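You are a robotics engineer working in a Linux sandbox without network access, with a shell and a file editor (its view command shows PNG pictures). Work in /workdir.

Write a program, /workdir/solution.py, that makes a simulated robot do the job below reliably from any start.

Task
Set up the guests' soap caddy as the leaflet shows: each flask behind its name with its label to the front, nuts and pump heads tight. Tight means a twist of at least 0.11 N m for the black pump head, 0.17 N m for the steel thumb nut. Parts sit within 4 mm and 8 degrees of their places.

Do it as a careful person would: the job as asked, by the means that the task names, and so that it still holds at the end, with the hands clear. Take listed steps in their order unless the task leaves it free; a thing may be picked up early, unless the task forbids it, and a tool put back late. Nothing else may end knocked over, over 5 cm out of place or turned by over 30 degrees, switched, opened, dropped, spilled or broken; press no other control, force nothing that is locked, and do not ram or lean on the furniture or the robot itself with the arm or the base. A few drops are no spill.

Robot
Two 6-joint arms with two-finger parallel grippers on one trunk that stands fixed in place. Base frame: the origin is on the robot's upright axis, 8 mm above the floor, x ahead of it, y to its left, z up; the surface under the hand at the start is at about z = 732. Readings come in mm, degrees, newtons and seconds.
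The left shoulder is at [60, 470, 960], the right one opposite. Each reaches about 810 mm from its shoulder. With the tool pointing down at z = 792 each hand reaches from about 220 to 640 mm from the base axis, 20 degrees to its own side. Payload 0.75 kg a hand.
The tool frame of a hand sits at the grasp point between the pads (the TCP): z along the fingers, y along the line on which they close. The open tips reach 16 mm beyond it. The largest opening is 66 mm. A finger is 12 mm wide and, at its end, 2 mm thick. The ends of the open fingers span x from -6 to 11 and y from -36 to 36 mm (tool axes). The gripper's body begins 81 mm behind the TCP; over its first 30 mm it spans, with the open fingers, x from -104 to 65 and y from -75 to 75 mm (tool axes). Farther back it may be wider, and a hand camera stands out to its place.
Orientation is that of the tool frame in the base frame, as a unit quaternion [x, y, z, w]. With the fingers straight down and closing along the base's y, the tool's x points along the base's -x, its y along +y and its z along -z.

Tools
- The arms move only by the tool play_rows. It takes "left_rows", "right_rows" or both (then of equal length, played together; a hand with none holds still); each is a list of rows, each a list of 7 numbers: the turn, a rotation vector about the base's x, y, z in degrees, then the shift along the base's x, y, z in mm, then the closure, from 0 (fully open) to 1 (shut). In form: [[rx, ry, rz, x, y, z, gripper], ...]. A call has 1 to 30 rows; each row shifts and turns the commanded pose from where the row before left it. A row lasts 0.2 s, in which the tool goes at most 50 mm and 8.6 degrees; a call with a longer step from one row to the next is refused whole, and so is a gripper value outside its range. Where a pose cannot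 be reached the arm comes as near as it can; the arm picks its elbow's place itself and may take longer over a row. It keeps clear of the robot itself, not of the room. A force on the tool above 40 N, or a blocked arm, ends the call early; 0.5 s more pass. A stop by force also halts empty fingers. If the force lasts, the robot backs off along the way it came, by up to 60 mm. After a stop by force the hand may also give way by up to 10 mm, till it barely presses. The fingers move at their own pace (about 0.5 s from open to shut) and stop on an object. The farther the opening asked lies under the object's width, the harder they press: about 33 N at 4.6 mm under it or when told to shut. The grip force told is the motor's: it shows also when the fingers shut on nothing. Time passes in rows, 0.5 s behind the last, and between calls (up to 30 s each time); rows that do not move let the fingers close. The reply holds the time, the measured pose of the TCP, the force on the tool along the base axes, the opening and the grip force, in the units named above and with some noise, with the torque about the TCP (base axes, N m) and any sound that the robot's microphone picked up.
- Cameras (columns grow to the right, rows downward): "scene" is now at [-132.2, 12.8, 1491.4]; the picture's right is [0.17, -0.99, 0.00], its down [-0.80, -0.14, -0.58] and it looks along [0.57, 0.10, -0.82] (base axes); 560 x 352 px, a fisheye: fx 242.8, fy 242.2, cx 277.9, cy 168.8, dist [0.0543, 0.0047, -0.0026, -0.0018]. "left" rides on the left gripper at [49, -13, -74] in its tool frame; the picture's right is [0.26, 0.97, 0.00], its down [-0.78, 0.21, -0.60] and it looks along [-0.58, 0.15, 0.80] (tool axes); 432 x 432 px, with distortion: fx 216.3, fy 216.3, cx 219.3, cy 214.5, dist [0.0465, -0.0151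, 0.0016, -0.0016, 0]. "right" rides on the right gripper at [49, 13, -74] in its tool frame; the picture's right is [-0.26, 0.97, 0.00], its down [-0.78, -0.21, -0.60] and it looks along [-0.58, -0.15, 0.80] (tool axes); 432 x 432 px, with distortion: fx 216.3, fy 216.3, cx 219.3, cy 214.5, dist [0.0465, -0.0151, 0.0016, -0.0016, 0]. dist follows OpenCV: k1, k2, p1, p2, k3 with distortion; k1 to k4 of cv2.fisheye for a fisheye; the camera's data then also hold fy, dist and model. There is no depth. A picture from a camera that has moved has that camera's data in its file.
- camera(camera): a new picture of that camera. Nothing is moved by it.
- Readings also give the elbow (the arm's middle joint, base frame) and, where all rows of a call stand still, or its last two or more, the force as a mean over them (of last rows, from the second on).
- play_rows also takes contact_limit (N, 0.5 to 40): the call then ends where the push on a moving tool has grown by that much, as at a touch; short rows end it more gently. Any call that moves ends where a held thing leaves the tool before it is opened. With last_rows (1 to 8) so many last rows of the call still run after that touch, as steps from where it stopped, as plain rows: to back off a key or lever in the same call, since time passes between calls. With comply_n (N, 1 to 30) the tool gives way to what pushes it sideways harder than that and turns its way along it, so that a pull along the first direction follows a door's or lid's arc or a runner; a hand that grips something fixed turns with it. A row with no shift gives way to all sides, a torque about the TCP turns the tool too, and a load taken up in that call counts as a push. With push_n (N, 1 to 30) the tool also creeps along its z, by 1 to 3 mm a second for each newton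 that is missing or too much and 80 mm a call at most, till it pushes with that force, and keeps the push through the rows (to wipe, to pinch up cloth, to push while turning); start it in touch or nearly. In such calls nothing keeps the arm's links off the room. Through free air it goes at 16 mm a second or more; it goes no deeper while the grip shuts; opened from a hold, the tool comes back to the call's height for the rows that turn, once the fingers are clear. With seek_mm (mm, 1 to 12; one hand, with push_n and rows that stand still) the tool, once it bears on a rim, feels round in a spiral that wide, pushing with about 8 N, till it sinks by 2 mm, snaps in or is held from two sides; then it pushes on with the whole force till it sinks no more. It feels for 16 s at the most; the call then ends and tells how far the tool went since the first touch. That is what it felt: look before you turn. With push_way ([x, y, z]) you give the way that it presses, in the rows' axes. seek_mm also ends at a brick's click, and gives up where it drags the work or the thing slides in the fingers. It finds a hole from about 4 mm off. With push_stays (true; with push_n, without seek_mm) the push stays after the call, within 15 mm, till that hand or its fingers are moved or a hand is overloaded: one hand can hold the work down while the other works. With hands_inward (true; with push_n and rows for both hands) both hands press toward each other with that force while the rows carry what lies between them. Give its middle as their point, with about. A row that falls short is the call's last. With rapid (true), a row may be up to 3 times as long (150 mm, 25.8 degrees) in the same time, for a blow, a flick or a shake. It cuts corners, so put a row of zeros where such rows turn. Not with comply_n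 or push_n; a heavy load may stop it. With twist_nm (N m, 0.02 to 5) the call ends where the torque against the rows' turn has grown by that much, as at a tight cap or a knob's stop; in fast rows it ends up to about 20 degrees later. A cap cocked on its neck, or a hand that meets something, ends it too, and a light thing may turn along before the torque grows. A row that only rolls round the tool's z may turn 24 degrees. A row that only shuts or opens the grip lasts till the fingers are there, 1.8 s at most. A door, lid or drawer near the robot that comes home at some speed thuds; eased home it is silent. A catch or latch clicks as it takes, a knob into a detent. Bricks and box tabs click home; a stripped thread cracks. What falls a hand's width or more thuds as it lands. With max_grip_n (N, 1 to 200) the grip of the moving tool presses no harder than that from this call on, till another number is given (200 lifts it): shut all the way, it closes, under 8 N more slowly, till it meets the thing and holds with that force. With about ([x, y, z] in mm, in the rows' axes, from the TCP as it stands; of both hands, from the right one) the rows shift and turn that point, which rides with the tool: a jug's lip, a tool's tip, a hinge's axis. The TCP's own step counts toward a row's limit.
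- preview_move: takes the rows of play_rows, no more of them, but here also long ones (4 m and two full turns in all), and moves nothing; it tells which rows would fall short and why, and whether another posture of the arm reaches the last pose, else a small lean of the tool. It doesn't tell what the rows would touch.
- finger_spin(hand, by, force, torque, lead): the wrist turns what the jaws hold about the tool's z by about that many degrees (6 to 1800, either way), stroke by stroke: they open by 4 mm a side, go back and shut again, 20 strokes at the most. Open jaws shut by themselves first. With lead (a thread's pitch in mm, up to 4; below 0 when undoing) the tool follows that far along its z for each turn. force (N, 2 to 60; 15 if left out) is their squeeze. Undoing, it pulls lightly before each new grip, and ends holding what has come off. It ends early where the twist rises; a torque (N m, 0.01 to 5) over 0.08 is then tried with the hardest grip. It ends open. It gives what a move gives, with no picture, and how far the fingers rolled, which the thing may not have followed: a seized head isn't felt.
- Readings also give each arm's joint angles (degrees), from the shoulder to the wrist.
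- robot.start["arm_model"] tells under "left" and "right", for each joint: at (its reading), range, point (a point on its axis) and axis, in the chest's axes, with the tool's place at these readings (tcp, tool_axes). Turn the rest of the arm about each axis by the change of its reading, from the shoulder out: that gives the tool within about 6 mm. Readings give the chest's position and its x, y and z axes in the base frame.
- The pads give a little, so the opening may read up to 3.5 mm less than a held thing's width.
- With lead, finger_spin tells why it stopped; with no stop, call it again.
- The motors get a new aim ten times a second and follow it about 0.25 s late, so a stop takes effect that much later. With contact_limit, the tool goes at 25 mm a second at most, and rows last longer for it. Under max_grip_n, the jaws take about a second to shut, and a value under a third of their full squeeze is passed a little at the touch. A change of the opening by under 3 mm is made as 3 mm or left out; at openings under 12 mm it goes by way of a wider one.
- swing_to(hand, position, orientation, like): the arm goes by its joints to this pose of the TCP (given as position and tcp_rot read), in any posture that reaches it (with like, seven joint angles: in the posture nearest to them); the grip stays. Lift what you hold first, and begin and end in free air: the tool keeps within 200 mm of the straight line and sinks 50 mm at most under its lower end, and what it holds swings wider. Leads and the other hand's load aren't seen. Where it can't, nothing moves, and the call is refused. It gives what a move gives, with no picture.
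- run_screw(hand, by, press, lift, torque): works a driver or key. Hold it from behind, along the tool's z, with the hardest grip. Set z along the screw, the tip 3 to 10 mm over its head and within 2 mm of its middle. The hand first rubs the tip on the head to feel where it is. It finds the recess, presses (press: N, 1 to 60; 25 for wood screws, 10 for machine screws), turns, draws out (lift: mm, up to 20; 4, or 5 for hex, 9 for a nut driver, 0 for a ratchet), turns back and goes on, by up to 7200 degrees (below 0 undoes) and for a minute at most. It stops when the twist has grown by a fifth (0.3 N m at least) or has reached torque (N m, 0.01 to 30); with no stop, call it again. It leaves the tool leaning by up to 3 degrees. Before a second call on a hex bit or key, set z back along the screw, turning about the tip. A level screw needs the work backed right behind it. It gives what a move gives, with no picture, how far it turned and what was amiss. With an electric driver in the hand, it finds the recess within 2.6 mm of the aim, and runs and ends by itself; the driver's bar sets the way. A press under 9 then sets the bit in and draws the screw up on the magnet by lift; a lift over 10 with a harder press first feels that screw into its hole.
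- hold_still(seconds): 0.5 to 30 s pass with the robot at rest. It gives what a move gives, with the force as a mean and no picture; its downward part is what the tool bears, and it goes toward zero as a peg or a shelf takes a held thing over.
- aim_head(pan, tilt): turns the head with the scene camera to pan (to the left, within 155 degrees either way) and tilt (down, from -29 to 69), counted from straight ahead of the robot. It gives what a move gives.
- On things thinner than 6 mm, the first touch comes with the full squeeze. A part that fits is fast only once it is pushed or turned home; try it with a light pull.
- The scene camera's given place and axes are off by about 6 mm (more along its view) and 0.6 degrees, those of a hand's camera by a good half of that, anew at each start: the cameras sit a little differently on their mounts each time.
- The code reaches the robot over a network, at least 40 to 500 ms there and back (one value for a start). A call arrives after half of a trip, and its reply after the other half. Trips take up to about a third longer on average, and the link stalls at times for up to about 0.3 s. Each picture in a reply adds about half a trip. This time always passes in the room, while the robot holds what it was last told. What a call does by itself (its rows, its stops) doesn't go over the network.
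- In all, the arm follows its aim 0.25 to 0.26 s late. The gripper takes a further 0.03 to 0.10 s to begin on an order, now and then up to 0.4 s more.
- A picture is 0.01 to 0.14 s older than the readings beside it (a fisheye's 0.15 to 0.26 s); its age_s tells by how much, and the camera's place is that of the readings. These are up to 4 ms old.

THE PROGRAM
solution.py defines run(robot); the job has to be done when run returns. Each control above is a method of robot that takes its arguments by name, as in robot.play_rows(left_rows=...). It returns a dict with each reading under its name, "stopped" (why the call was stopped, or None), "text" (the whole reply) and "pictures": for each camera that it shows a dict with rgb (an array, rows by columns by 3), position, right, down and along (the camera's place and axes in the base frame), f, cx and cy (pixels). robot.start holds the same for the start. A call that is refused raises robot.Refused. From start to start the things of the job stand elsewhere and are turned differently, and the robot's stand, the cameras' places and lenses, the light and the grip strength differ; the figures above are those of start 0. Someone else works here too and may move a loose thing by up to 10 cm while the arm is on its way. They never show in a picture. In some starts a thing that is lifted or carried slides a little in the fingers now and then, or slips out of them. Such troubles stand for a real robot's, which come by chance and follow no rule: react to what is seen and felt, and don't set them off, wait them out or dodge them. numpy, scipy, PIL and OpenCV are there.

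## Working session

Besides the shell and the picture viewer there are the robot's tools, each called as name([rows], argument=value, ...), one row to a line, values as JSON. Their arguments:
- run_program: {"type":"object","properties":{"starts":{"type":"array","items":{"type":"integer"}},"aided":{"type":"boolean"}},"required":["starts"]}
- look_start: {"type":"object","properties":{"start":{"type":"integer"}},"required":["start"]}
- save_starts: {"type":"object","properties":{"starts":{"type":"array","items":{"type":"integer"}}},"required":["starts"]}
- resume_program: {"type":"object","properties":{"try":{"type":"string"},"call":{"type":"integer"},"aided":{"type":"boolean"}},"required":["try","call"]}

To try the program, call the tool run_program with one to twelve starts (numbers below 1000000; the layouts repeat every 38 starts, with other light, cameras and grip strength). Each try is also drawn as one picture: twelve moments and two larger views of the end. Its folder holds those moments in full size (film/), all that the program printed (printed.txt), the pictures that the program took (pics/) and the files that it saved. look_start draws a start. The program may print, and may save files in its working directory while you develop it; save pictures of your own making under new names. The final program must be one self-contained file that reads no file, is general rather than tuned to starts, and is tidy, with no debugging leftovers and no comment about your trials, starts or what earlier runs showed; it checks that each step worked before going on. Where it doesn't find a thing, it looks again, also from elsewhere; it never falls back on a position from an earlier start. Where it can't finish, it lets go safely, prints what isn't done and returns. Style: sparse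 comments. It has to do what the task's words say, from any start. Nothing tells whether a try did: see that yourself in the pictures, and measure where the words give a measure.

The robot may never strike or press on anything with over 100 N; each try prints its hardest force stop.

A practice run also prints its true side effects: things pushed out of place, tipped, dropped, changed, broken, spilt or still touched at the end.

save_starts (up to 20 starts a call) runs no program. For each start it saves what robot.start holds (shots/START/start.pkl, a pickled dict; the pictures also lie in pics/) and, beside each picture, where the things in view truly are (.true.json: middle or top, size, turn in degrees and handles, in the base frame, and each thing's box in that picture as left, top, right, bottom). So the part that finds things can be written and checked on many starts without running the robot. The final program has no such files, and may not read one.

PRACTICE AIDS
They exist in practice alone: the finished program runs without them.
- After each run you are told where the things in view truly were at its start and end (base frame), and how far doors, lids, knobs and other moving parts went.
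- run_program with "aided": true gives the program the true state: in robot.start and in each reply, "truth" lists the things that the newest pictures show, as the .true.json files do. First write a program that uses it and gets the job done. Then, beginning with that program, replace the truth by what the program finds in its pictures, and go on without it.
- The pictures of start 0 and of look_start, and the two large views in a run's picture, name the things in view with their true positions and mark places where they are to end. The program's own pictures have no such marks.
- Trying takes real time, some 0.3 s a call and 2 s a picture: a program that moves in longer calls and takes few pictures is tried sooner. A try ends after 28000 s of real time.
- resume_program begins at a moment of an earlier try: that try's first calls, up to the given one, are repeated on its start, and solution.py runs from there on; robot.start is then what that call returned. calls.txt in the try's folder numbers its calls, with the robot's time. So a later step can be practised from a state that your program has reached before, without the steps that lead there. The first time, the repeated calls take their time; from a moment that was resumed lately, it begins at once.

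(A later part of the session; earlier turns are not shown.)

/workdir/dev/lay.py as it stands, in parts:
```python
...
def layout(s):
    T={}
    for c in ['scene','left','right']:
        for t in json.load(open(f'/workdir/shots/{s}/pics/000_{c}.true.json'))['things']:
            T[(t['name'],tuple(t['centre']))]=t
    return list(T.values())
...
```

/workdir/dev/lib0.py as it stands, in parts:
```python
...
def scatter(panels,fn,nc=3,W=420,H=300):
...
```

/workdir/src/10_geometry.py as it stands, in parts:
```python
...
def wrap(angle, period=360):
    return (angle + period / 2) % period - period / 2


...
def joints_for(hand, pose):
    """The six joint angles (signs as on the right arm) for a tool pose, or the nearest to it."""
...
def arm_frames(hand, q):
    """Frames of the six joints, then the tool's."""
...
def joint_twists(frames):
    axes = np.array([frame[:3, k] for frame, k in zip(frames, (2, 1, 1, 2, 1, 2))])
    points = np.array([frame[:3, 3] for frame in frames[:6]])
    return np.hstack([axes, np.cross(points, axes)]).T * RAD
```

```bash
cd /workdir && cat dev/core.py dev/harness.py dev/show.py dev/lay.py dev/lib0.py dev/x_nut.py solution.py
```

```text
import glob,sys,os
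os.environ.setdefault('OPENBLAS_NUM_THREADS','1')
sys.path.insert(0,'/workdir/dev')
import pickle,time,json
from lib0 import loadshots,scatter,watchdog,extra
for _f in sorted(glob.glob('/workdir/src/*.py')):
    exec(compile(open(_f).read(),_f,'exec'))
np.set_printoptions(suppress=True,linewidth=200,precision=1)
cv2.setNumThreads(1)
def rundir(k): return sorted(glob.glob(f'/workdir/runs/{k}*'))[-1]
def draw(pic,marks=(),size=(432,432),roi=None,gam=0.6,text=''):
    im=(255*(pic.rgb[...,::-1]/255.)**gam).astype(np.uint8).copy()
    m=(pic.free<.5); im[m,0]=np.minimum(im[m,0].astype(int)+25,255)
    H,W=im.shape[:2]; x0,y0,x1,y1=0,0,W,H
    if roi is not None:
        lo,hi=roi.min(0),roi.max(0); c=(lo+hi)/2; asp=size[0]/size[1]; w=min(max(hi[0]-lo[0]+16,(hi[1]-lo[1]+16)*asp),W,H*asp); h=w/asp
        x0=int(np.clip(c[0]-w/2,0,W-w)); y0=int(np.clip(c[1]-h/2,0,H-h)); x1=x0+int(w); y1=y0+int(h)
    sc=np.array(size)/[x1-x0,y1-y0]
    im=cv2.resize(im[y0:y1,x0:x1],size,interpolation=cv2.INTER_CUBIC)
    for px,good in marks:
        for p,g in zip(px,good):
            q=((p-[x0,y0]+.5)*sc-.5)
            cv2.circle(im,(int(q[0]*8),int(q[1]*8)),8 if sc[0]>2.2 else 3,(0,255,0) if g>.3 else (0,0,255),-1,cv2.LINE_AA,3)
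    if not pic.fisheye: im=im[::-1,::-1].copy()
    for i,t in enumerate(text.split('\n')):
        cv2.putText(im,t,(3,14+15*i),0,.45,(0,0,0),3); cv2.putText(im,t,(3,14+15*i),0,.45,(0,255,255),1)
    return im
def montage(ims,nc,fn='/workdir/pics/m.png'):
    ims=list(ims)
    while len(ims)%nc: ims.append(ims[0]*0)
    cv2.imwrite(fn,np.vstack([np.hstack(ims[i:i+nc]) for i in range(0,len(ims),nc)]))
KIND={'black bottle caddy':'caddy','steel drip dish':'dish','silver lock plate':'plate','grey plate rest':'rest','grey drying stand':'stand','teal shampoo flask':'teal flask','pink conditioner flask':'pink flask','orange shower gel flask':'orange flask','steel thumb nut':'nut','black pump head':'pump'}
def tpose(t):
    p=shift(*t['centre'])@spin(t['yaw'])
    return p@shift(0,7,25) if 'pump' in t['name'] else p@shift(0,0,-t['size'][2]/2)
def true_poses(T):
    out={}; n={'nut':list(NUTS),'pump':list(PUMPS)}
    for t in T:
        k=KIND.get(t['name'])
        if k: out[n[k].pop(0) if k in n else k]=tpose(t)
    return out
from core import *
import core
class DevRig(Rig):
    n=0; calls=0; truth=None
    def call(self,control,**k):
        r=super().call(control,**k); self.calls+=1; self.last=r
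        if r.get('truth'): self.truth=r['truth']
        if control!='camera' and (r['stopped'] or extra(r)): print('   [%d]'%self.calls,control,r['stopped'],extra(r))
        return r
    def look(self,camera,names,tag=''):
        t0=time.process_time(); pic,M=super().look(camera,names); w=self.world; out=[]
        for k,m in M.items():
            s=f'{k} {m.score:.2f}/{m.length:.0f}/{m.surprise:.1f}'
            c=[tpose(t) for t in self.truth or [] if KIND.get(t['name'],'?') in k]
            if c:
                e=min((step_between(p,w.pose(k)) for p in c),key=lambda e:norm(e[3:])); s+=f' e{e[2:]}'
            out.append(s)
        print(f'#{self.n} [{self.calls}] {camera} {tag}',' | '.join(out),f'{time.process_time()-t0:.1f}s')
        pickle.dump(dict(n=self.n,tag=tag,hand=camera,pic=self.last['pictures'][camera],pose=pic.pose,free=pic.free>.5,truth=self.truth,poses={k:w.pose(k) for k in w.local},
            marks=[(m.outline.pixels,m.agreement) for m in M.values() if m.length]),open('shots.pkl','ab'))
        self.n+=1
        return pic,M
    def st(self,h,tag=''):
        r=self.readings; print(f'  [{self.calls}]',tag,'t',r['time'],h,self.world.pose(h)[:3,3],'F',r[h+'_wrist_force'],'T',r[h+'_torque'],'w',r[h+'_grip_width'],r[h+'_grip_force'])
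    def seed(self,start):
        from lay import layout
        w=self.world; P=true_poses(layout(start%38)); z=P['caddy'][2,3]; w.local['table']=shift(0,0,z)
        for k,p in P.items(): w.place(k,shift(0,0,-z)@p,(.05,.05,2,4,4,.1),'table')
from core import *
S=loadshots(rundir(sys.argv[1])+'/shots.pkl'); idx=eval(sys.argv[2]); sz=int(sys.argv[3]) if len(sys.argv)>3 else 432; nc=int(sys.argv[4]) if len(sys.argv)>4 else 4; opt=sys.argv[5] if len(sys.argv)>5 else ''
ims=[]
for i in idx:
    if i>=len(S): break
    s=S[i]; p=Picture(s['hand'],s['pic']); p.free=s['free']*1.
    roi=np.concatenate([m[0] for m in s['marks']]) if 'z' in opt and s['marks'] else np.array([[130,110],[310,290]]) if 'c' in opt else None
    ims.append(draw(p,[] if 'n' in opt else s['marks'],(sz,sz),roi,text=f"{s['n']} {s['tag']}"))
montage(ims,nc); print(len(S))
import json,pickle,numpy as np,cv2
def layout(s):
    T={}
    for c in ['scene','left','right']:
        for t in json.load(open(f'/workdir/shots/{s}/pics/000_{c}.true.json'))['things']:
            T[(t['name'],tuple(t['centre']))]=t
    return list(T.values())
if __name__=='__main__':
    print(layout(0)[0]); print(set(t['name'] for s in range(38) for t in layout(s)))
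    ims=[]
    k=.25
    f=lambda x,y:(int((600-y)*k),int((800-x)*k))
    for s in range(38):
        im=np.full((200,300,3),255,np.uint8)
        for sg in(-1,1): cv2.circle(im,f(60,470*sg),int(592*k),(200,200,200))
        cv2.line(im,f(145,600),f(145,-600),(100,100,100))
        for t in layout(s):
            n=t['name']; c=t['centre']; a=np.radians(t['yaw']); R=np.array([[np.cos(a),-np.sin(a)],[np.sin(a),np.cos(a)]])
            P=np.array([[-1,-1],[1,-1],[1,1],[-1,1]])*np.array(t['size'][:2])/2@R.T+c[:2]
            col=(160,160,0) if 'teal' in n else (200,100,255) if 'pink' in n else (0,140,255) if 'orange' in n else (0,0,0) if 'black' in n else (255,0,0) if 'steel' in n else (0,160,0)
            cv2.polylines(im,[np.array([f(*p) for p in P])],True,col)
            if 'flask' in n or 'bottle' in n: cv2.line(im,f(*P[0]),f(*P[1]),(0,0,255),1)
            if 'bottle' in n:
                for x in(-112,-62,0,62,112): cv2.circle(im,f(*(R@[x,25]+c[:2])),2,(0,0,0),-1)
        cv2.putText(im,str(s),(3,14),0,.5,(0,0,255)); cv2.rectangle(im,(0,0),(299,199),(0,0,0)); ims.append(im)
    ims+=[ims[0]*0]*4
    cv2.imwrite('/workdir/pics/lay.png',np.vstack([np.hstack(ims[i:i+6]) for i in range(0,42,6)]))
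import numpy as np, pickle, time
from scipy.spatial.transform import Rotation as Rot
np.set_printoptions(suppress=True,linewidth=200,precision=2)
DOWN=np.diag([-1.,1,-1])
def Rz(a): return Rot.from_euler('z',a,degrees=True).as_matrix()
def Ry(a): return Rot.from_euler('y',a,degrees=True).as_matrix()
def Rx(a): return Rot.from_euler('x',a,degrees=True).as_matrix()
def rv(R): return Rot.from_matrix(R).as_rotvec(degrees=True)
def Rv(v): return Rot.from_rotvec(v,degrees=True).as_matrix()
def A(*x): return np.array(x,float)
SH={'left':A(60,470,960),'right':A(60,-470,960)}
CAM={'left':A(49,-13,-74),'right':A(49,13,-74)}
def ik(h,p,R):
    sg=1 if h=='right' else -1
    w=p-R[:,2]*199.7-SH[h]; d=np.linalg.norm(w)
    if d>603: return None
    az=np.degrees(np.arctan2(w[1],w[0])); el=np.degrees(np.arctan2(np.hypot(w[0],w[1]),w[2]))
    a=np.degrees(np.arccos((305.9**2+d*d-300**2)/(2*305.9*d))); b=np.degrees(np.arccos((300**2+d*d-305.9**2)/(600*d)))
    q2=el-a-11.3; q4=el+b-q2
    M=(Rz(az)@Ry(q2+q4)).T@R
    q5,q6,q7=Rot.from_matrix(M).as_euler('ZYZ',degrees=True)
    return A(sg*az,q2,0,q4,sg*q5,q6,sg*q7)
def okq(q): return q is not None and -104<q[1]<70 and q[5]<125 and abs(q[6])<173 and abs(q[4])<173
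class Bot:
    def __init__(s,robot):
        s.robot=robot; s.r=robot.start; s.g={'left':0,'right':0}; s.shots=[]; s.truth={}; s.note(robot.start)
    def note(s,r):
        if 'left_position' in r: s.r=r
        if 'truth' in r:
            T=r['truth']
            s.lasttruth=T
    def pose(s,h): return np.array(s.r[h+'_position']),Rot.from_quat(s.r[h+'_tcp_rot']).as_matrix()
    def call(s,name,**k):
        r=getattr(s.robot,name)(**k); s.note(r); return r
    def rows(s,h,rows,**k):
        return s.call('play_rows',**{h+'_rows':[[float(x) for x in r] for r in rows]},**k)
    def rel(s,h,d,w=(0,0,0),step=30,**k):
        d=np.array(d,float); w=np.array(w,float)
        n=int(max(np.linalg.norm(d)/step,np.linalg.norm(w)/8))+1
        rows=[[*(w/n),*(d/n),s.g[h]]]*n
        for i in range(0,n,30):
            r=s.rows(h,rows[i:i+30],**k)
            if r['stopped']: print('STOP',r['stopped']); break
        return r
    def move(s,h,p,R,it=1,**k):
        for i in range(it):
            p0,R0=s.pose(h)
            r=s.rel(h,np.array(p)-p0,rv(R@R0.T),**k)
        return r
    def grip(s,h,g,**k):
        s.g[h]=g
        return s.rows(h,[[0]*6+[g]]*2,**k)
    def st(s,h,tag=''):
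        r=s.r; p,R=s.pose(h)
        print(tag,'t',r['time'],h,p,rv(R@DOWN.T),'F',r[h+'_wrist_force'],'T',r[h+'_torque'],'w',r[h+'_grip_width'],r[h+'_grip_force'],r['stopped'],extra(r))
    def snap(s,h,tag=''):
        r=s.call('camera',camera=h)
        s.shots.append(dict(tag=tag,hand=h,pic=r['pictures'][h],r={k:v for k,v in s.r.items() if k not in('pictures',)},truth=r.get('truth')))
        pickle.dump(s.shots[-1],open('shots.pkl','ab'))
        return s.shots[-1]
    def viewpose(s,h,target,dist,yaw,tilt):
        R=Rz(yaw)@Ry(-tilt)@DOWN
        d=A(-0.3,0.08 if h=='left' else -0.08,0.95)
        return np.array(target)-R@(d*dist+CAM[h]),R
    def view(s,h,target,dist,yaw,tilt,tag='',zmin=0):
        p,R=s.viewpose(h,target,dist,yaw,tilt)
        if not okq(ik(h,p,R)) or p[2]<zmin: print('skip',tag,p,ik(h,p,R)); return
        s.move(h,p,R); return s.snap(h,tag)
STD=('stops so far','stopped','time','left_','right_','chest','head pan','left joints','right joints')
def extra(r): return [l for l in r['text'].split('\n') if not l.startswith(STD)]
def loadshots(path):
    out=[]
    with open(path,'rb') as f:
        while True:
            try: out.append(pickle.load(f))
            except EOFError: return out
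def fk(h,q,jac=False):
    sg=1 if h=='right' else -1
    R1=Rz(sg*q[0]); R2=R1@Ry(q[1]+11.3); e=SH[h]+R2[:,2]*305.9
    R3=R1@Ry(q[1]+q[3]); w=e+R3[:,2]*300
    R4=R3@Rz(sg*q[4]); R5=R4@Ry(q[5]); R=R5@Rz(sg*q[6]); p=w+R[:,2]*199.7
    if not jac: return p,R
    ax=[sg*A(0,0,1),R1[:,1],R1[:,1],sg*R3[:,2],R4[:,1],sg*R[:,2]]; o=[SH[h],SH[h],e,w,w,w]
    return np.array([np.r_[np.cross(a,p-b),a] for a,b in zip(ax,o)]).T
def scatter(panels,fn,nc=3,W=420,H=300):
    import cv2
    ims=[]
    for title,series in panels:
        im=np.full((H,W,3),255,np.uint8); X=np.concatenate([s[0] for s in series]); Y=np.concatenate([s[1] for s in series])
        x0,x1,y0,y1=X.min(),X.max()+1e-9,Y.min(),Y.max()+1e-9
        f=lambda x,y:(int(10+(x-x0)/(x1-x0)*(W-20)),int(H-10-(y-y0)/(y1-y0)*(H-40)))
        cv2.line(im,f(x0,0),f(x1,0),(200,200,200)); cv2.line(im,f(0,y0),f(0,y1),(200,200,200))
        for s,c in zip(series,[(255,0,0),(0,0,255),(0,150,0),(0,150,200),(200,0,200),(0,0,0)]*3):
            for x,y in zip(s[0],s[1]): cv2.circle(im,f(x,y),2,c,-1)
        cv2.putText(im,f'{title} x[{x0:.2f},{x1:.2f}] y[{y0:.2f},{y1:.2f}]',(3,14),0,.45,(0,0,0),1); cv2.rectangle(im,(0,0),(W-1,H-1),(0,0,0)); ims.append(im)
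    while len(ims)%nc: ims.append(ims[0]*0)
    cv2.imwrite(fn,np.vstack([np.hstack(ims[i:i+nc]) for i in range(0,len(ims),nc)]))
def watchdog(seconds):
    import threading,os,sys,traceback
    main=threading.current_thread().ident
    def bark():
        print('WATCHDOG'); traceback.print_stack(sys._current_frames()[main],file=sys.stdout); sys.stdout.flush(); os._exit(3)
    t=threading.Timer(seconds,bark); t.daemon=True; t.start()
import sys; sys.path.insert(0,'/workdir/dev')
from harness import *
def run(robot):
    watchdog(600)
    rig=DevRig(robot); w=rig.world; rig.seed(34)
    for h in HANDS: rig.arms[h].follow([shift(300,350*SIDE[h],1080)@DOWNWARD]); rig.gauge_camera(h)
    l=rig.arms['left']; l.follow([shift(380,150,1030)@DOWNWARD]); rig.look('left',['caddy','plate',*FLASKS])
    l.follow([shift(330,190,1050)@spin(-80)@turn(0,-55,0)@DOWNWARD])
    h='right'; a=rig.arms[h]
    a.follow([shift(380,-120,1030)@DOWNWARD]); rig.look(h,['caddy','plate','stand',*PUMPS,*NUTS])
    for yaw in(0,90,180,-90):
        a.follow([shift(340,-40,970)@spin(y)@DOWNWARD for y in ((90,0,yaw) if yaw<0 else (yaw,))]); rig.look(h,['caddy','plate']); rig.look('left',['caddy','plate'],'grip')
    l.follow([shift(300,350,1080)@DOWNWARD])
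    a.follow([shift(340,-150,1040)@DOWNWARD])
    nut=min(NUTS,key=lambda n:w.pose(n)[0,3])
    at=lambda n,p,yaw=45:shift(apply(w.pose(n),p))@spin(yaw)@DOWNWARD
    Y=175
    a.follow([at(nut,(0,0,270),90),at(nut,(0,0,270),Y),at(nut,(0,0,110),Y)]); rig.look(h,['caddy','stand',nut])
    a.open_to(45)
    if a.follow([at(nut,(0,0,50),Y)],pace=10): return
    rig.look(h,['stand',nut])
    a.settle(at(nut,(0,0,35),Y)); a.follow([at(nut,(0,0,21),Y)],care=.8); a.settle(at(nut,(0,0,21),Y)); rig.look(h,['stand',nut]); rig.st(h)
    a.open_to(0); rig.st(h,'shut'); w.loosen(nut,(1,1,1,2,2,.5)); w.attach(nut,h); print(w.local[nut][:3,3])
    a.follow([raised(a.tool,60)]); rig.look(h,[nut]); print(w.local[nut][:3,3],w.local[nut][:3,2]*57)
    a.follow([raised(a.tool,160)])
    def over(z):
        g=at('caddy',(112,ROW,z)); return shift(apply(w.pose('caddy'),(112,ROW,z))-apply(g,w.local[nut][:3,3]))@g
    a.follow([over(200)]); rig.look(h,['caddy',nut])
    a.follow([over(165)]); rig.look(h,['caddy',nut])
    a.settle(over(153)); rig.look(h,['caddy',nut])
    for z in(149,146,143,140,137):
        a.follow([over(z)],care=.8); rig.st(h); print(w.pose(nut,'caddy')[:3,3])
    rig.look(h,['caddy',nut])
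    for i in range(4):
        rig.call('finger_spin',hand=h,by=360,force=20,torque=.25,lead=1.25); rig.st(h,'spin'); print(w.pose(nut,'caddy')[:3,3],a.joints); rig.look(h,['caddy']); print([t for t in rig.truth if 'nut' in t['name'] and t['centre'][2]>800])
    a.open_to(60); a.follow([raised(a.tool,80)]); rig.look(h,['caddy'])
import sys; sys.path.insert(0,'/workdir/dev')
from harness import *
def run(robot):
    watchdog(500)
    rig=Rig(robot); w=rig.world; log=[]; rng=np.random.default_rng(int(robot.start['left_position'][0]*10))
    C={h:w.reading[h] for h in HANDS}
    def go(goal,tag,pace=30):
        st={h:step_between(C[h],goal[h]) for h in HANDS}; n=int(max(max(norm(s[3:])/pace,norm(s[:3])/8) for s in st.values()))+1
        R={h+'_rows':[[*map(float,st[h]/n),0]]*n+[[0]*7]*2 for h in HANDS}
        for i in range(0,n+2,30): rig.call('play_rows',**{k:v[i:i+30] for k,v in R.items()})
        for h in HANDS: C[h]=goal[h]; log.append((h,tag,C[h],w.reading[h],rig.readings['time'],rig.readings[h+'_wrist_force'],rig.readings[h+'_torque'],rig.readings[h+'_joint angles']))
    go({h:shift(300,350*SIDE[h],1100)@DOWNWARD for h in HANDS},'x')
    for k,(r,z,tl,az) in enumerate([(260,1000,0,25),(340,950,0,70),(420,1030,0,40),(500,1040,0,35),(545,1030,0,35),(450,1040,40,35),(620,1040,20,30),(690,1040,40,30)]):
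        q={h:joints_for(h,shift(*SHOULDER[h][:2],z)@spin(-az*SIDE[h])@shift(r,0,0)@turn(0,-tl,0)@DOWNWARD) for h in HANDS}
        go({h:arm_frames(h,q[h]-vec(0,2,0,0,0,0))[-1] for h in HANDS},'x')
        for n in range(10):
            d=vec(1,2.2,-1.6*(1 if n<5 else -1),1,1.2,1)*(-1)**n+vec(0,-2,2,0,0,0)
            go({h:arm_frames(h,q[h]+d)[-1] for h in HANDS},k,30 if n%5<3 else 6)
        for n in range(2): go(dict(C),'hold')
        for n in range(6):
            d=d+vec(-.2,-.2,-.2,-.2,-.2,-.2)
            go({h:arm_frames(h,q[h]+d)[-1] for h in HANDS},'creep')
    pickle.dump(log,open('log.pkl','wb'))
```

View /workdir/start0/pics/000_scene.png

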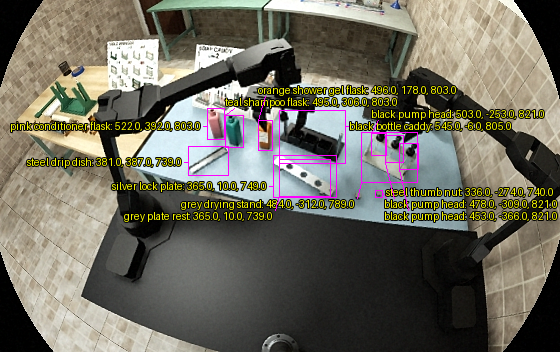

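View /workdir/pics/lay.png

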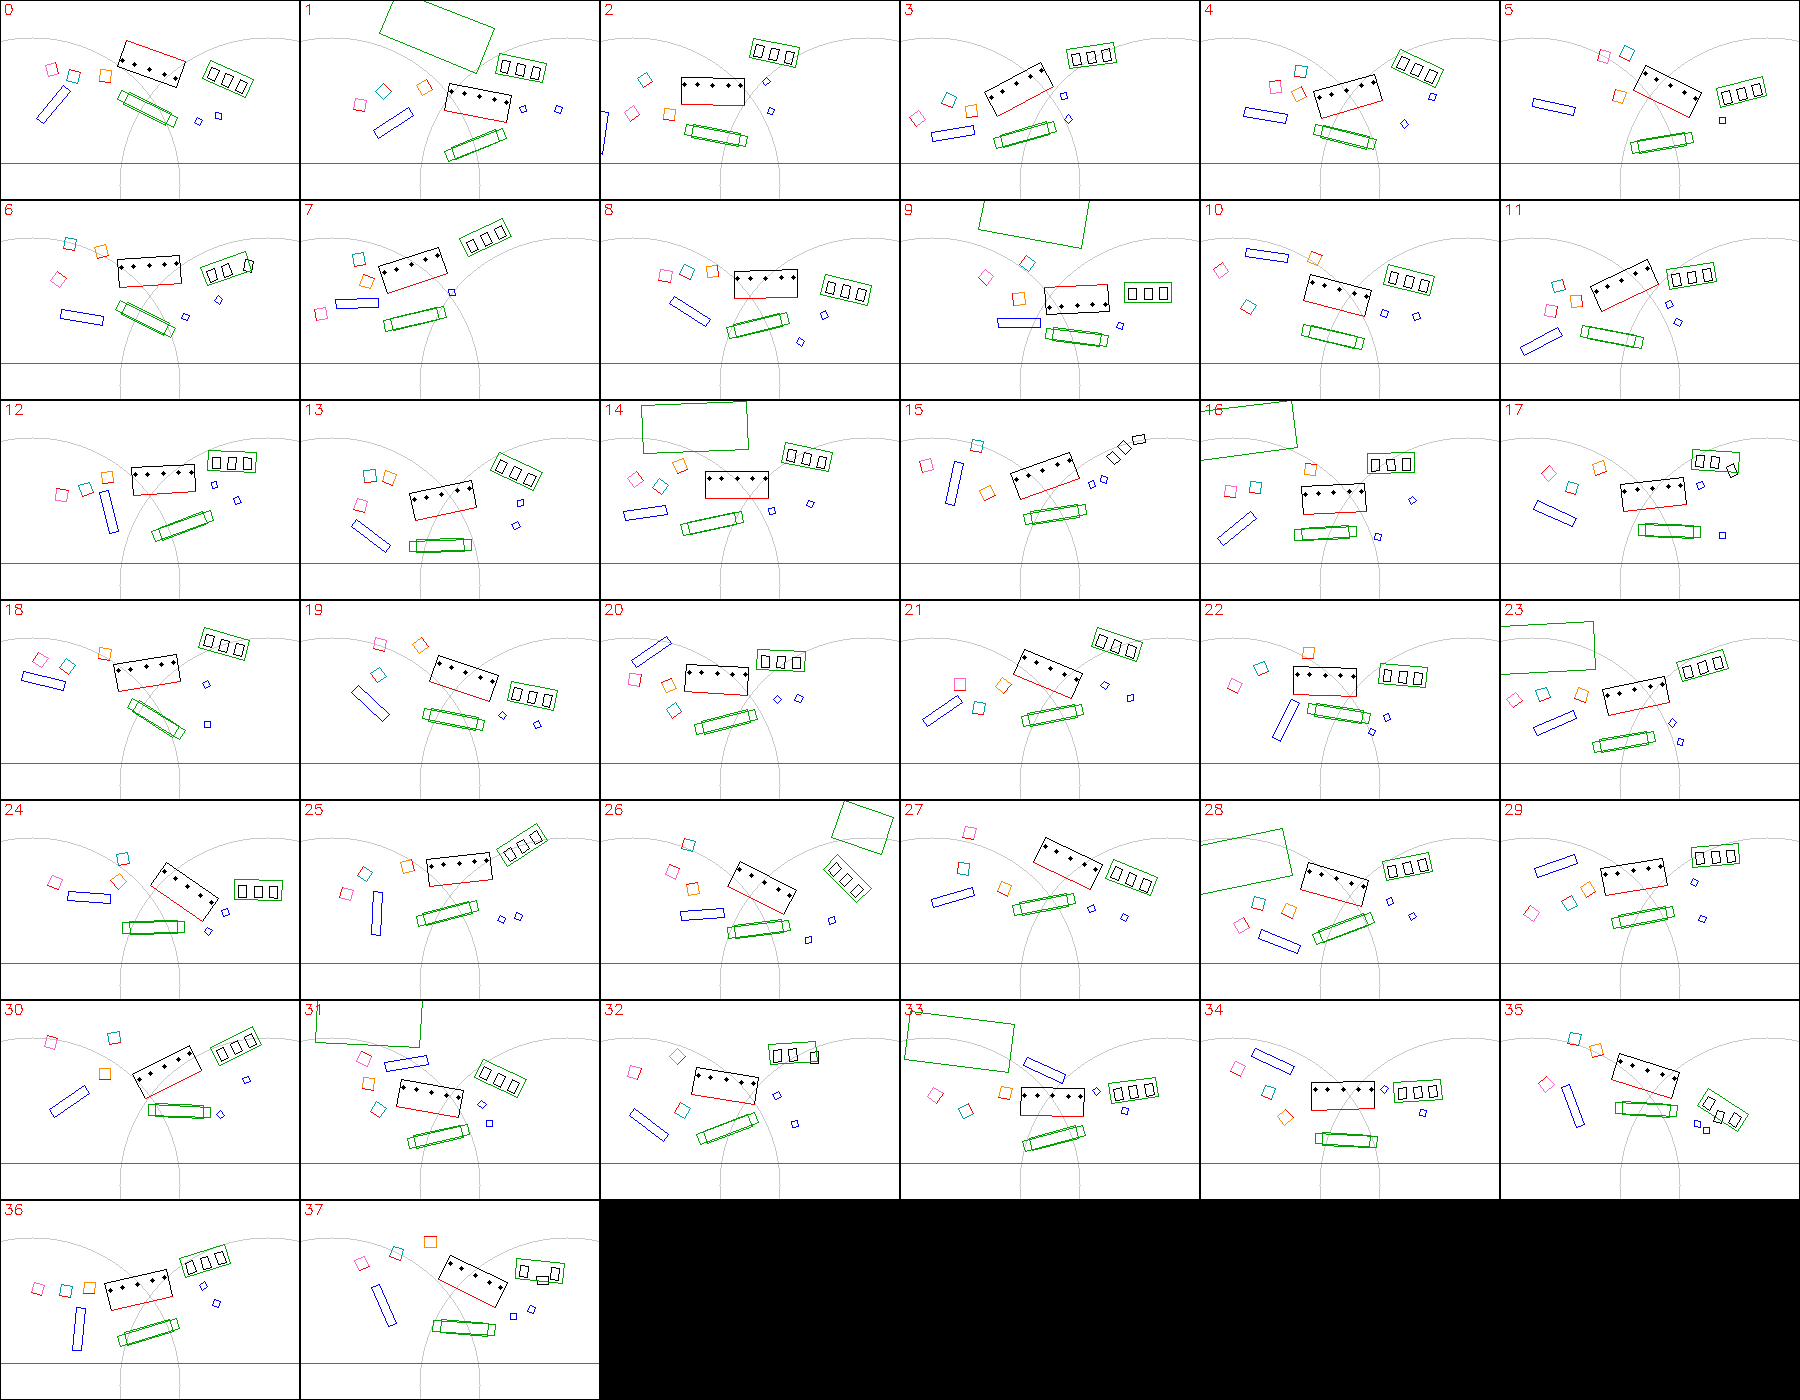

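```bash
cd /workdir && cat runs/013_start34/printed.txt | cut -c1-260; ls runs/013_start34 runs/013_start34/film; python -c "
import sys; sys.path.insert(0,'dev')
from lay import layout
for t in layout(34): print({k:v for k,v in t.items() if k!='box'})"
```

```text
#0 [6] left  caddy 0.61/1779/1.2 e[ 0.1  0.3 -0.8 -1.5] | plate 0.00/0/0.0 e[ 0.   0.   0.  -1.6] | teal flask 0.69/218/3.1 e[-1.7  0.6  1.3 -1.6] | pink flask 0.00/0/0.0 e[ 0.  -0.   0.  -1.6] | orange flask 0.75/282/2.5 e[ 0.1 -0.8  1.1 -1.6] 0.2s
#1 [9] right  caddy 0.53/1713/1.2 e[ 0.3  0.5 -0.4 -1.4] | plate 0.00/0/0.0 e[-0.   0.  -0.  -1.4] | stand 0.75/431/1.4 e[-0.4  0.  -0.5 -1.4] | first pump 0.78/112/0.8 e[-1.1 -0.1 -0.1 -1.4] | second pump 0.79/76/0.3 e[-0.3  0.4 -0.6 -1.4] | third pump 0.77/8
#2 [11] right  caddy 0.59/1755/1.0 e[ 0.3  0.5 -0.4 -1.8] | plate 0.78/164/0.6 e[-0.4  0.5 -0.2 -1.9] 0.1s
#3 [12] left grip caddy 0.64/459/1.7 e[ 0.3  0.7 -0.4 -5.4] | plate 0.00/0/0.0 e[-0.4  0.6 -0.2 -5.5] 0.1s
#4 [14] right  caddy 0.53/2010/1.0 e[ 0.2  0.7 -0.4 -5.8] | plate 0.79/482/2.1 e[-0.4  0.3 -0.6 -5.9] 0.1s
#5 [15] left grip caddy 0.66/459/0.4 e[ 0.2  0.6 -0.4 -5.7] | plate 0.00/0/0.0 e[-0.4  0.2 -0.6 -5.8] 0.0s
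#6 [17] right  caddy 0.59/1351/1.2 e[ 0.2  0.5 -0.4 -6. ] | plate 0.79/454/4.0 e[-0.4  0.7 -0.7 -6.2] 0.1s
#7 [18] left grip caddy 0.65/459/0.4 e[ 0.2  0.4 -0.4 -5.8] | plate 0.00/0/0.0 e[-0.4  0.6 -0.7 -5.9] 0.0s
#8 [21] right  caddy 0.62/1195/1.0 e[ 0.2  0.4 -0.4 -5.8] | plate 0.78/435/1.2 e[-0.4  0.8 -0.6 -6. ] 0.1s
#9 [22] left grip caddy 0.64/455/0.3 e[ 0.2  0.4 -0.4 -5.7] | plate 0.00/0/0.0 e[-0.4  0.7 -0.6 -5.9] 0.0s
#10 [27] right  caddy 0.00/0/0.0 e[ 0.2  0.2 -0.3 -3.7] | stand 0.83/402/1.2 e[-0.4 -0.2 -0.4 -3.8] | second nut 0.77/93/1.3 e[-0.3  0.3 -0.3 -3.8] 0.1s
#11 [30] right  stand 0.81/415/1.1 e[-0.4 -0.4 -0.4 -4. ] | second nut 0.72/129/1.9 e[-0.5  0.4 -0.1 -4. ] 0.1s
#12 [39] right  stand 0.80/370/1.3 e[-0.4 -0.8 -0.4 -4.3] | second nut 0.64/159/2.8 e[-0.1  0.1 -0.  -4.3] 0.1s
  [39]  t 67.1 right [ 347.3 -291.5  754. ] F [-3.9, -2.4, 3.2] T [-0.12, 0.13, 0.04] w 45.0 0.1
  [40] shut t 68.9 right [ 347.7 -291.3  753.9] F [-4.1, -2.2, 2.8] T [-0.15, 0.13, 0.07] w 22.7 32.7
[-0.5  0.8 21.2]
#13 [42] right  second nut 0.77/104/1.0 e[-0.3 -0.2  0.4 -4.7] 0.1s
[-0.6  0.3 21.1] [  1.   -0.4 -57. ]
#14 [45] right  caddy 0.54/1685/0.9 e[ 0.1  0.2 -0.3 -4.3] | second nut 0.72/105/2.9 e[-0.8  0.  -0.9 -6.7] 0.1s
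#15 [47] right  caddy 0.53/1515/0.4 e[ 0.1  0.2 -0.3 -4.2] | second nut 0.64/126/1.6 e[-1.   0.1 -0.7 -6.8] 0.0s
#16 [50] right  caddy 0.53/1575/0.6 e[ 0.1  0.2 -0.4 -4.3] | second nut 0.63/123/1.1 e[-0.5  0.3 -0.6 -6.8] 0.1s
  [51]  t 84.3 right [443.1 -87.  894.5] F [7.7, 7.9, -0.2] T [-0.07, 0.05, -0.06] w 22.5 33.1
[113.3  23.9 141. ]
  [52]  t 85.6 right [442.2 -87.  897.7] F [-6.3, -5.1, -3.4] T [0.16, -0.1, 0.05] w 22.5 33.4
[113.4  23.1 144.2]
  [53]  t 86.9 right [444.8 -84.6 901.8] F [-7.8, -6.9, -0.6] T [-0.15, 0.13, -0.04] w 22.5 33.1
[110.9  25.9 148.3]
  [54]  t 88.2 right [445.7 -84.6 896.2] F [4.6, 4.8, 8.4] T [-0.21, 0.1, 0.01] w 22.5 32.8
[110.7  26.8 142.7]
  [55]  t 89.5 right [445.9 -84.2 895.8] F [2.6, 3.3, 10.5] T [0.07, 0.08, 0.0] w 22.3 33.0
[110.3  27.2 142.3]
#17 [56] right  caddy 0.56/1595/0.7 e[ 0.1  0.2 -0.4 -4.3] | second nut 0.16/126/0.6 e[-0.1 -1.1 -1.1 -7.7] 0.0s
   [57] finger_spin the grip shut on nothing ['heard: thud', 'fingers rolled: 150.0', 'strokes: 2']
  [57] spin t 116.3 right [442.4 -87.7 893.2] F [0.4, 1.0, 0.9] T [-0.01, -0.09, 0.0] w 0.7 0.1
[116.1  22.9 139.8] [ 45.1  40.9  57.7   0.4  80.5 144.1]
#18 [58] right  caddy 0.64/945/1.2 e[ 0.1  0.2 -0.3 -4.3] 0.0s
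[]
   [59] finger_spin the jaws are shut, and hold nothing ['fingers rolled: 0.0', 'strokes: 0']
  [59] spin t 118.8 right [442.3 -88.5 893.4] F [0.9, 0.5, 0.0] T [0.05, -0.09, -0.03] w 0.7 0.0
[116.9  22.7 139.9] [ 45.1  40.9  57.7   0.4  80.5 144.1]
#19 [60] right  caddy 0.65/955/0.8 e[ 0.1  0.2 -0.3 -4.3] 0.0s
[]
   [61] finger_spin the jaws are shut, and hold nothing ['fingers rolled: 0.0', 'strokes: 0']
  [61] spin t 121.4 right [442.1 -88.7 893.4] F [1.5, -0.2, -0.3] T [0.05, -0.1, 0.0] w 0.7 0.0
[117.1  22.6 139.9] [ 45.1  40.9  57.7   0.4  80.5 144.1]
#20 [62] right  caddy 0.64/955/0.6 e[ 0.1  0.2 -0.3 -4.3] 0.0s
[]
   [63] finger_spin the jaws are shut, and hold nothing ['fingers rolled: 0.0', 'strokes: 0']
  [63] spin t 123.9 right [442.  -88.7 893.4] F [0.8, 0.8, 0.5] T [0.04, -0.1, -0.03] w 0.7 0.1
[117.1  22.5 139.9] [ 45.1  40.9  57.7   0.4  80.5 144.1]
#21 [64] right  caddy 0.64/955/0.4 e[ 0.1  0.2 -0.3 -4.3] 0.0s
[]
#22 [67] right  caddy 0.51/965/0.5 e[ 0.2  0.2 -0.3 -4.2] 0.0s
runs/013_start34:
calls.txt
film
film.png
pics
printed.txt
shots.pkl
solution.py

runs/013_start34/film:
00_0s.png
01_6s.png
02_19s.png
03_27s.png
04_41s.png
05_51s.png
06_62s.png
07_67s.png
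08_80s.png
09_86s.png
10_124s.png
11_128s.png
{'name': 'black bottle caddy', 'centre': [417.0, 27.0, 810.0], 'size': [252.0, 110.0, 146.0], 'yaw': -89.0, 'tilt': 0, 'foot_top_z': [737.0, 883.0]}
{'name': 'steel drip dish', 'centre': [554.0, 308.0, 744.0], 'size': [170.0, 36.0, 14.0], 'yaw': 65.0, 'tilt': 0, 'foot_top_z': [737.0, 751.0]}
{'name': 'teal shampoo flask', 'centre': [431.0, 326.0, 808.0], 'size': [45.0, 45.0, 142.0], 'yaw': -109.0, 'tilt': 0, 'foot_top_z': [737.0, 879.0]}
{'name': 'pink conditioner flask', 'centre': [525.0, 449.0, 808.0], 'size': [45.0, 45.0, 142.0], 'yaw': -116.0, 'tilt': 0, 'foot_top_z': [737.0, 879.0]}
{'name': 'orange shower gel flask', 'centre': [331.0, 259.0, 808.0], 'size': [45.0, 45.0, 142.0], 'yaw': 41.0, 'tilt': 0, 'foot_top_z': [737.0, 879.0]}
{'name': 'silver lock plate', 'centre': [239.0, 15.0, 754.0], 'size': [248.0, 42.0, 6.0], 'yaw': -93.0, 'tilt': 0, 'foot_top_z': [751.0, 757.0]}
{'name': 'steel thumb nut', 'centre': [443.0, -138.0, 745.0], 'size': [24.0, 24.0, 16.0], 'yaw': -40.0, 'tilt': 0, 'foot_top_z': [737.0, 753.0]}
{'name': 'steel thumb nut', 'centre': [347.0, -292.0, 745.0], 'size': [24.0, 24.0, 16.0], 'yaw': -5.0, 'tilt': 0, 'foot_top_z': [737.0, 753.0]}
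{'name': 'black pump head', 'centre': [426.0, -210.0, 826.0], 'size': [32.0, 46.0, 146.0], 'yaw': -86.0, 'tilt': 0, 'foot_top_z': [753.0, 899.0]}
{'name': 'black pump head', 'centre': [430.0, -271.0, 826.0], 'size': [32.0, 46.0, 146.0], 'yaw': -86.0, 'tilt': 0, 'foot_top_z': [753.0, 899.0]}
{'name': 'black pump head', 'centre': [434.0, -333.0, 826.0], 'size': [32.0, 46.0, 146.0], 'yaw': -86.0, 'tilt': 0, 'foot_top_z': [753.0, 899.0]}
{'name': 'grey drying stand', 'centre': [437.0, -271.0, 794.0], 'size': [190.0, 80.0, 114.0], 'yaw': -86.0, 'tilt': 0, 'foot_top_z': [737.0, 851.0]}
{'name': 'grey plate rest', 'centre': [239.0, 15.0, 744.0], 'size': [190.0, 52.0, 14.0], 'yaw': -93.0, 'tilt': 0, 'foot_top_z': [737.0, 751.0]}
```

View /workdir/runs/013_start34/film.png

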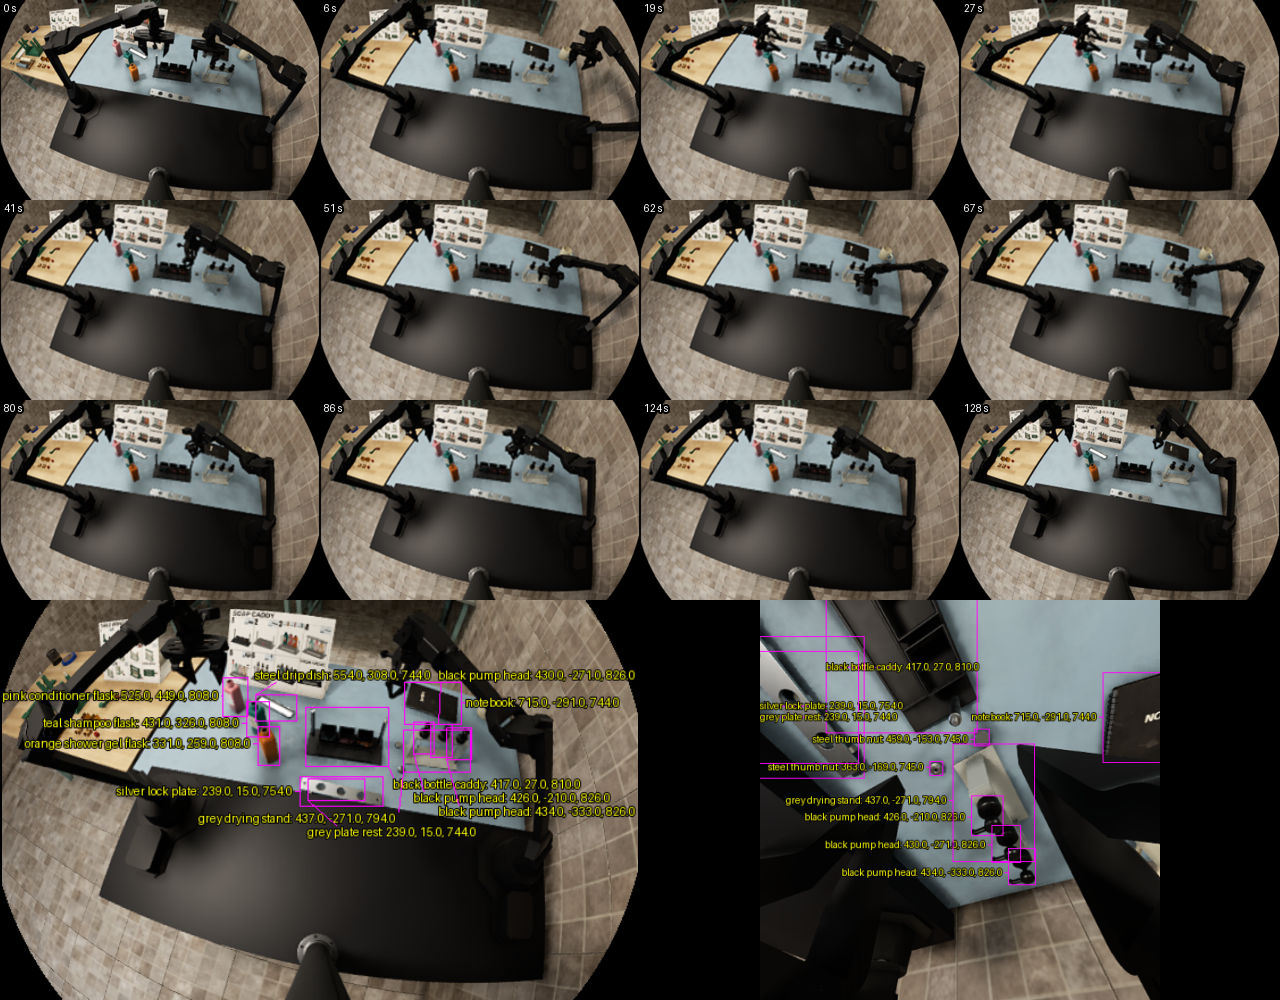

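```bash
cd /workdir/dev && timeout 100 python show.py 013 "[0,1,3,11,12,13,15,17]" 432 4
```

```text
23
```

View /workdir/pics/m.png

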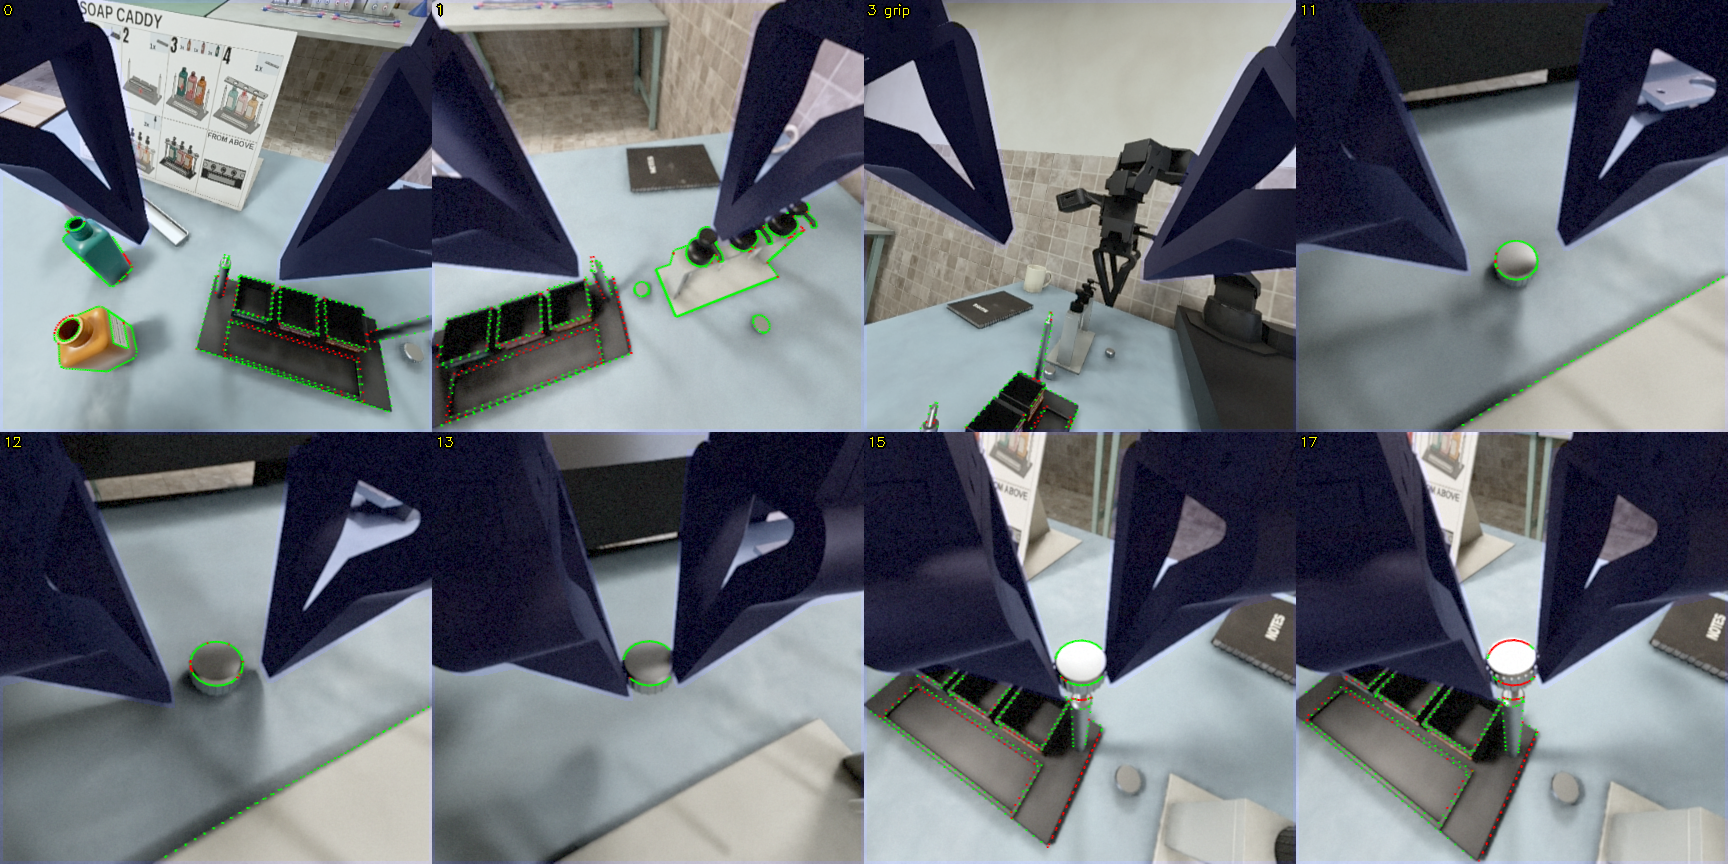

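```bash
cd /workdir/dev && cat > t7.py <<'E'
from core import *
np.set_printoptions(precision=3)
P=[[] for _ in range(6)]
for d in sorted(glob.glob('/workdir/runs/014*')):
    log=pickle.load(open(d+'/log.pkl','rb'))
    for hand in HANDS:
        L=[];T=[]
        for h,tag,C,R,t,F,M,q in log:
            if h!=hand: continue
            qq=joints_for(h,R); lead=wrap(joints_for(h,C)-qq)
            J=joint_twists(arm_frames(h,qq))/RAD
            F=np.array(F); W=np.r_[np.array(M)*1000+np.cross(R[:3,3],F),F]
            L.append(lead);T.append(J.T@W/1000)
        L=np.array(L);T=np.array(T)
        out=[]
        for j in range(6):
            k=np.polyfit(T[:,j],L[:,j],1); out.append(np.r_[k,np.std(L[:,j]-np.polyval(k,T[:,j]))]); P[j].append((T[:,j],L[:,j]))
        print(d[-8:],hand,*out)
scatter([(str(j),P[j]) for j in range(6)],'/workdir/pics/m.png',3,520,380)
E
timeout 100 python t7.py
```

```text
_start12 left [1.375 1.467 3.279] [-0.905 -3.491 17.892] [ 0.18  10.529 31.252] [0.078 2.661 2.1  ] [  1.041 -13.041  23.38 ] [1.44  0.676 2.05 ]
_start12 right [-0.391 -0.299  1.113] [ 0.939 11.702 21.904] [ -1.868 -21.972  37.369] [-0.69  -0.698  0.954] [ 4.386 14.562 24.495] [-14.131   1.374   1.783]
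_start13 left [-0.283 -0.861  0.322] [-0.77   0.179  1.141] [ 0.207 -1.162  2.399] [-0.237  1.427  0.665] [-0.316 -0.257  1.302] [-11.111  -1.04    0.987]
_start13 right [-0.156  0.54   0.24 ] [-0.805  0.727  1.559] [ 0.114 -2.023  3.039] [-0.694 -1.296  0.501] [0.    0.533 1.802] [0.55  0.828 0.781]
_start34 left [0.569 1.771 3.807] [ 1.439 -9.503 20.753] [-2.881 10.626 31.593] [-1.102  3.331  3.164] [  4.679 -17.452  27.814] [-16.823   1.38    2.722]
_start34 right [-0.272  0.249  0.756] [-0.012  4.392 17.395] [-0.186 -7.348 25.499] [1.222 0.503 2.451] [-0.595 -1.77  13.925] [-0.419  1.215  1.385]
```

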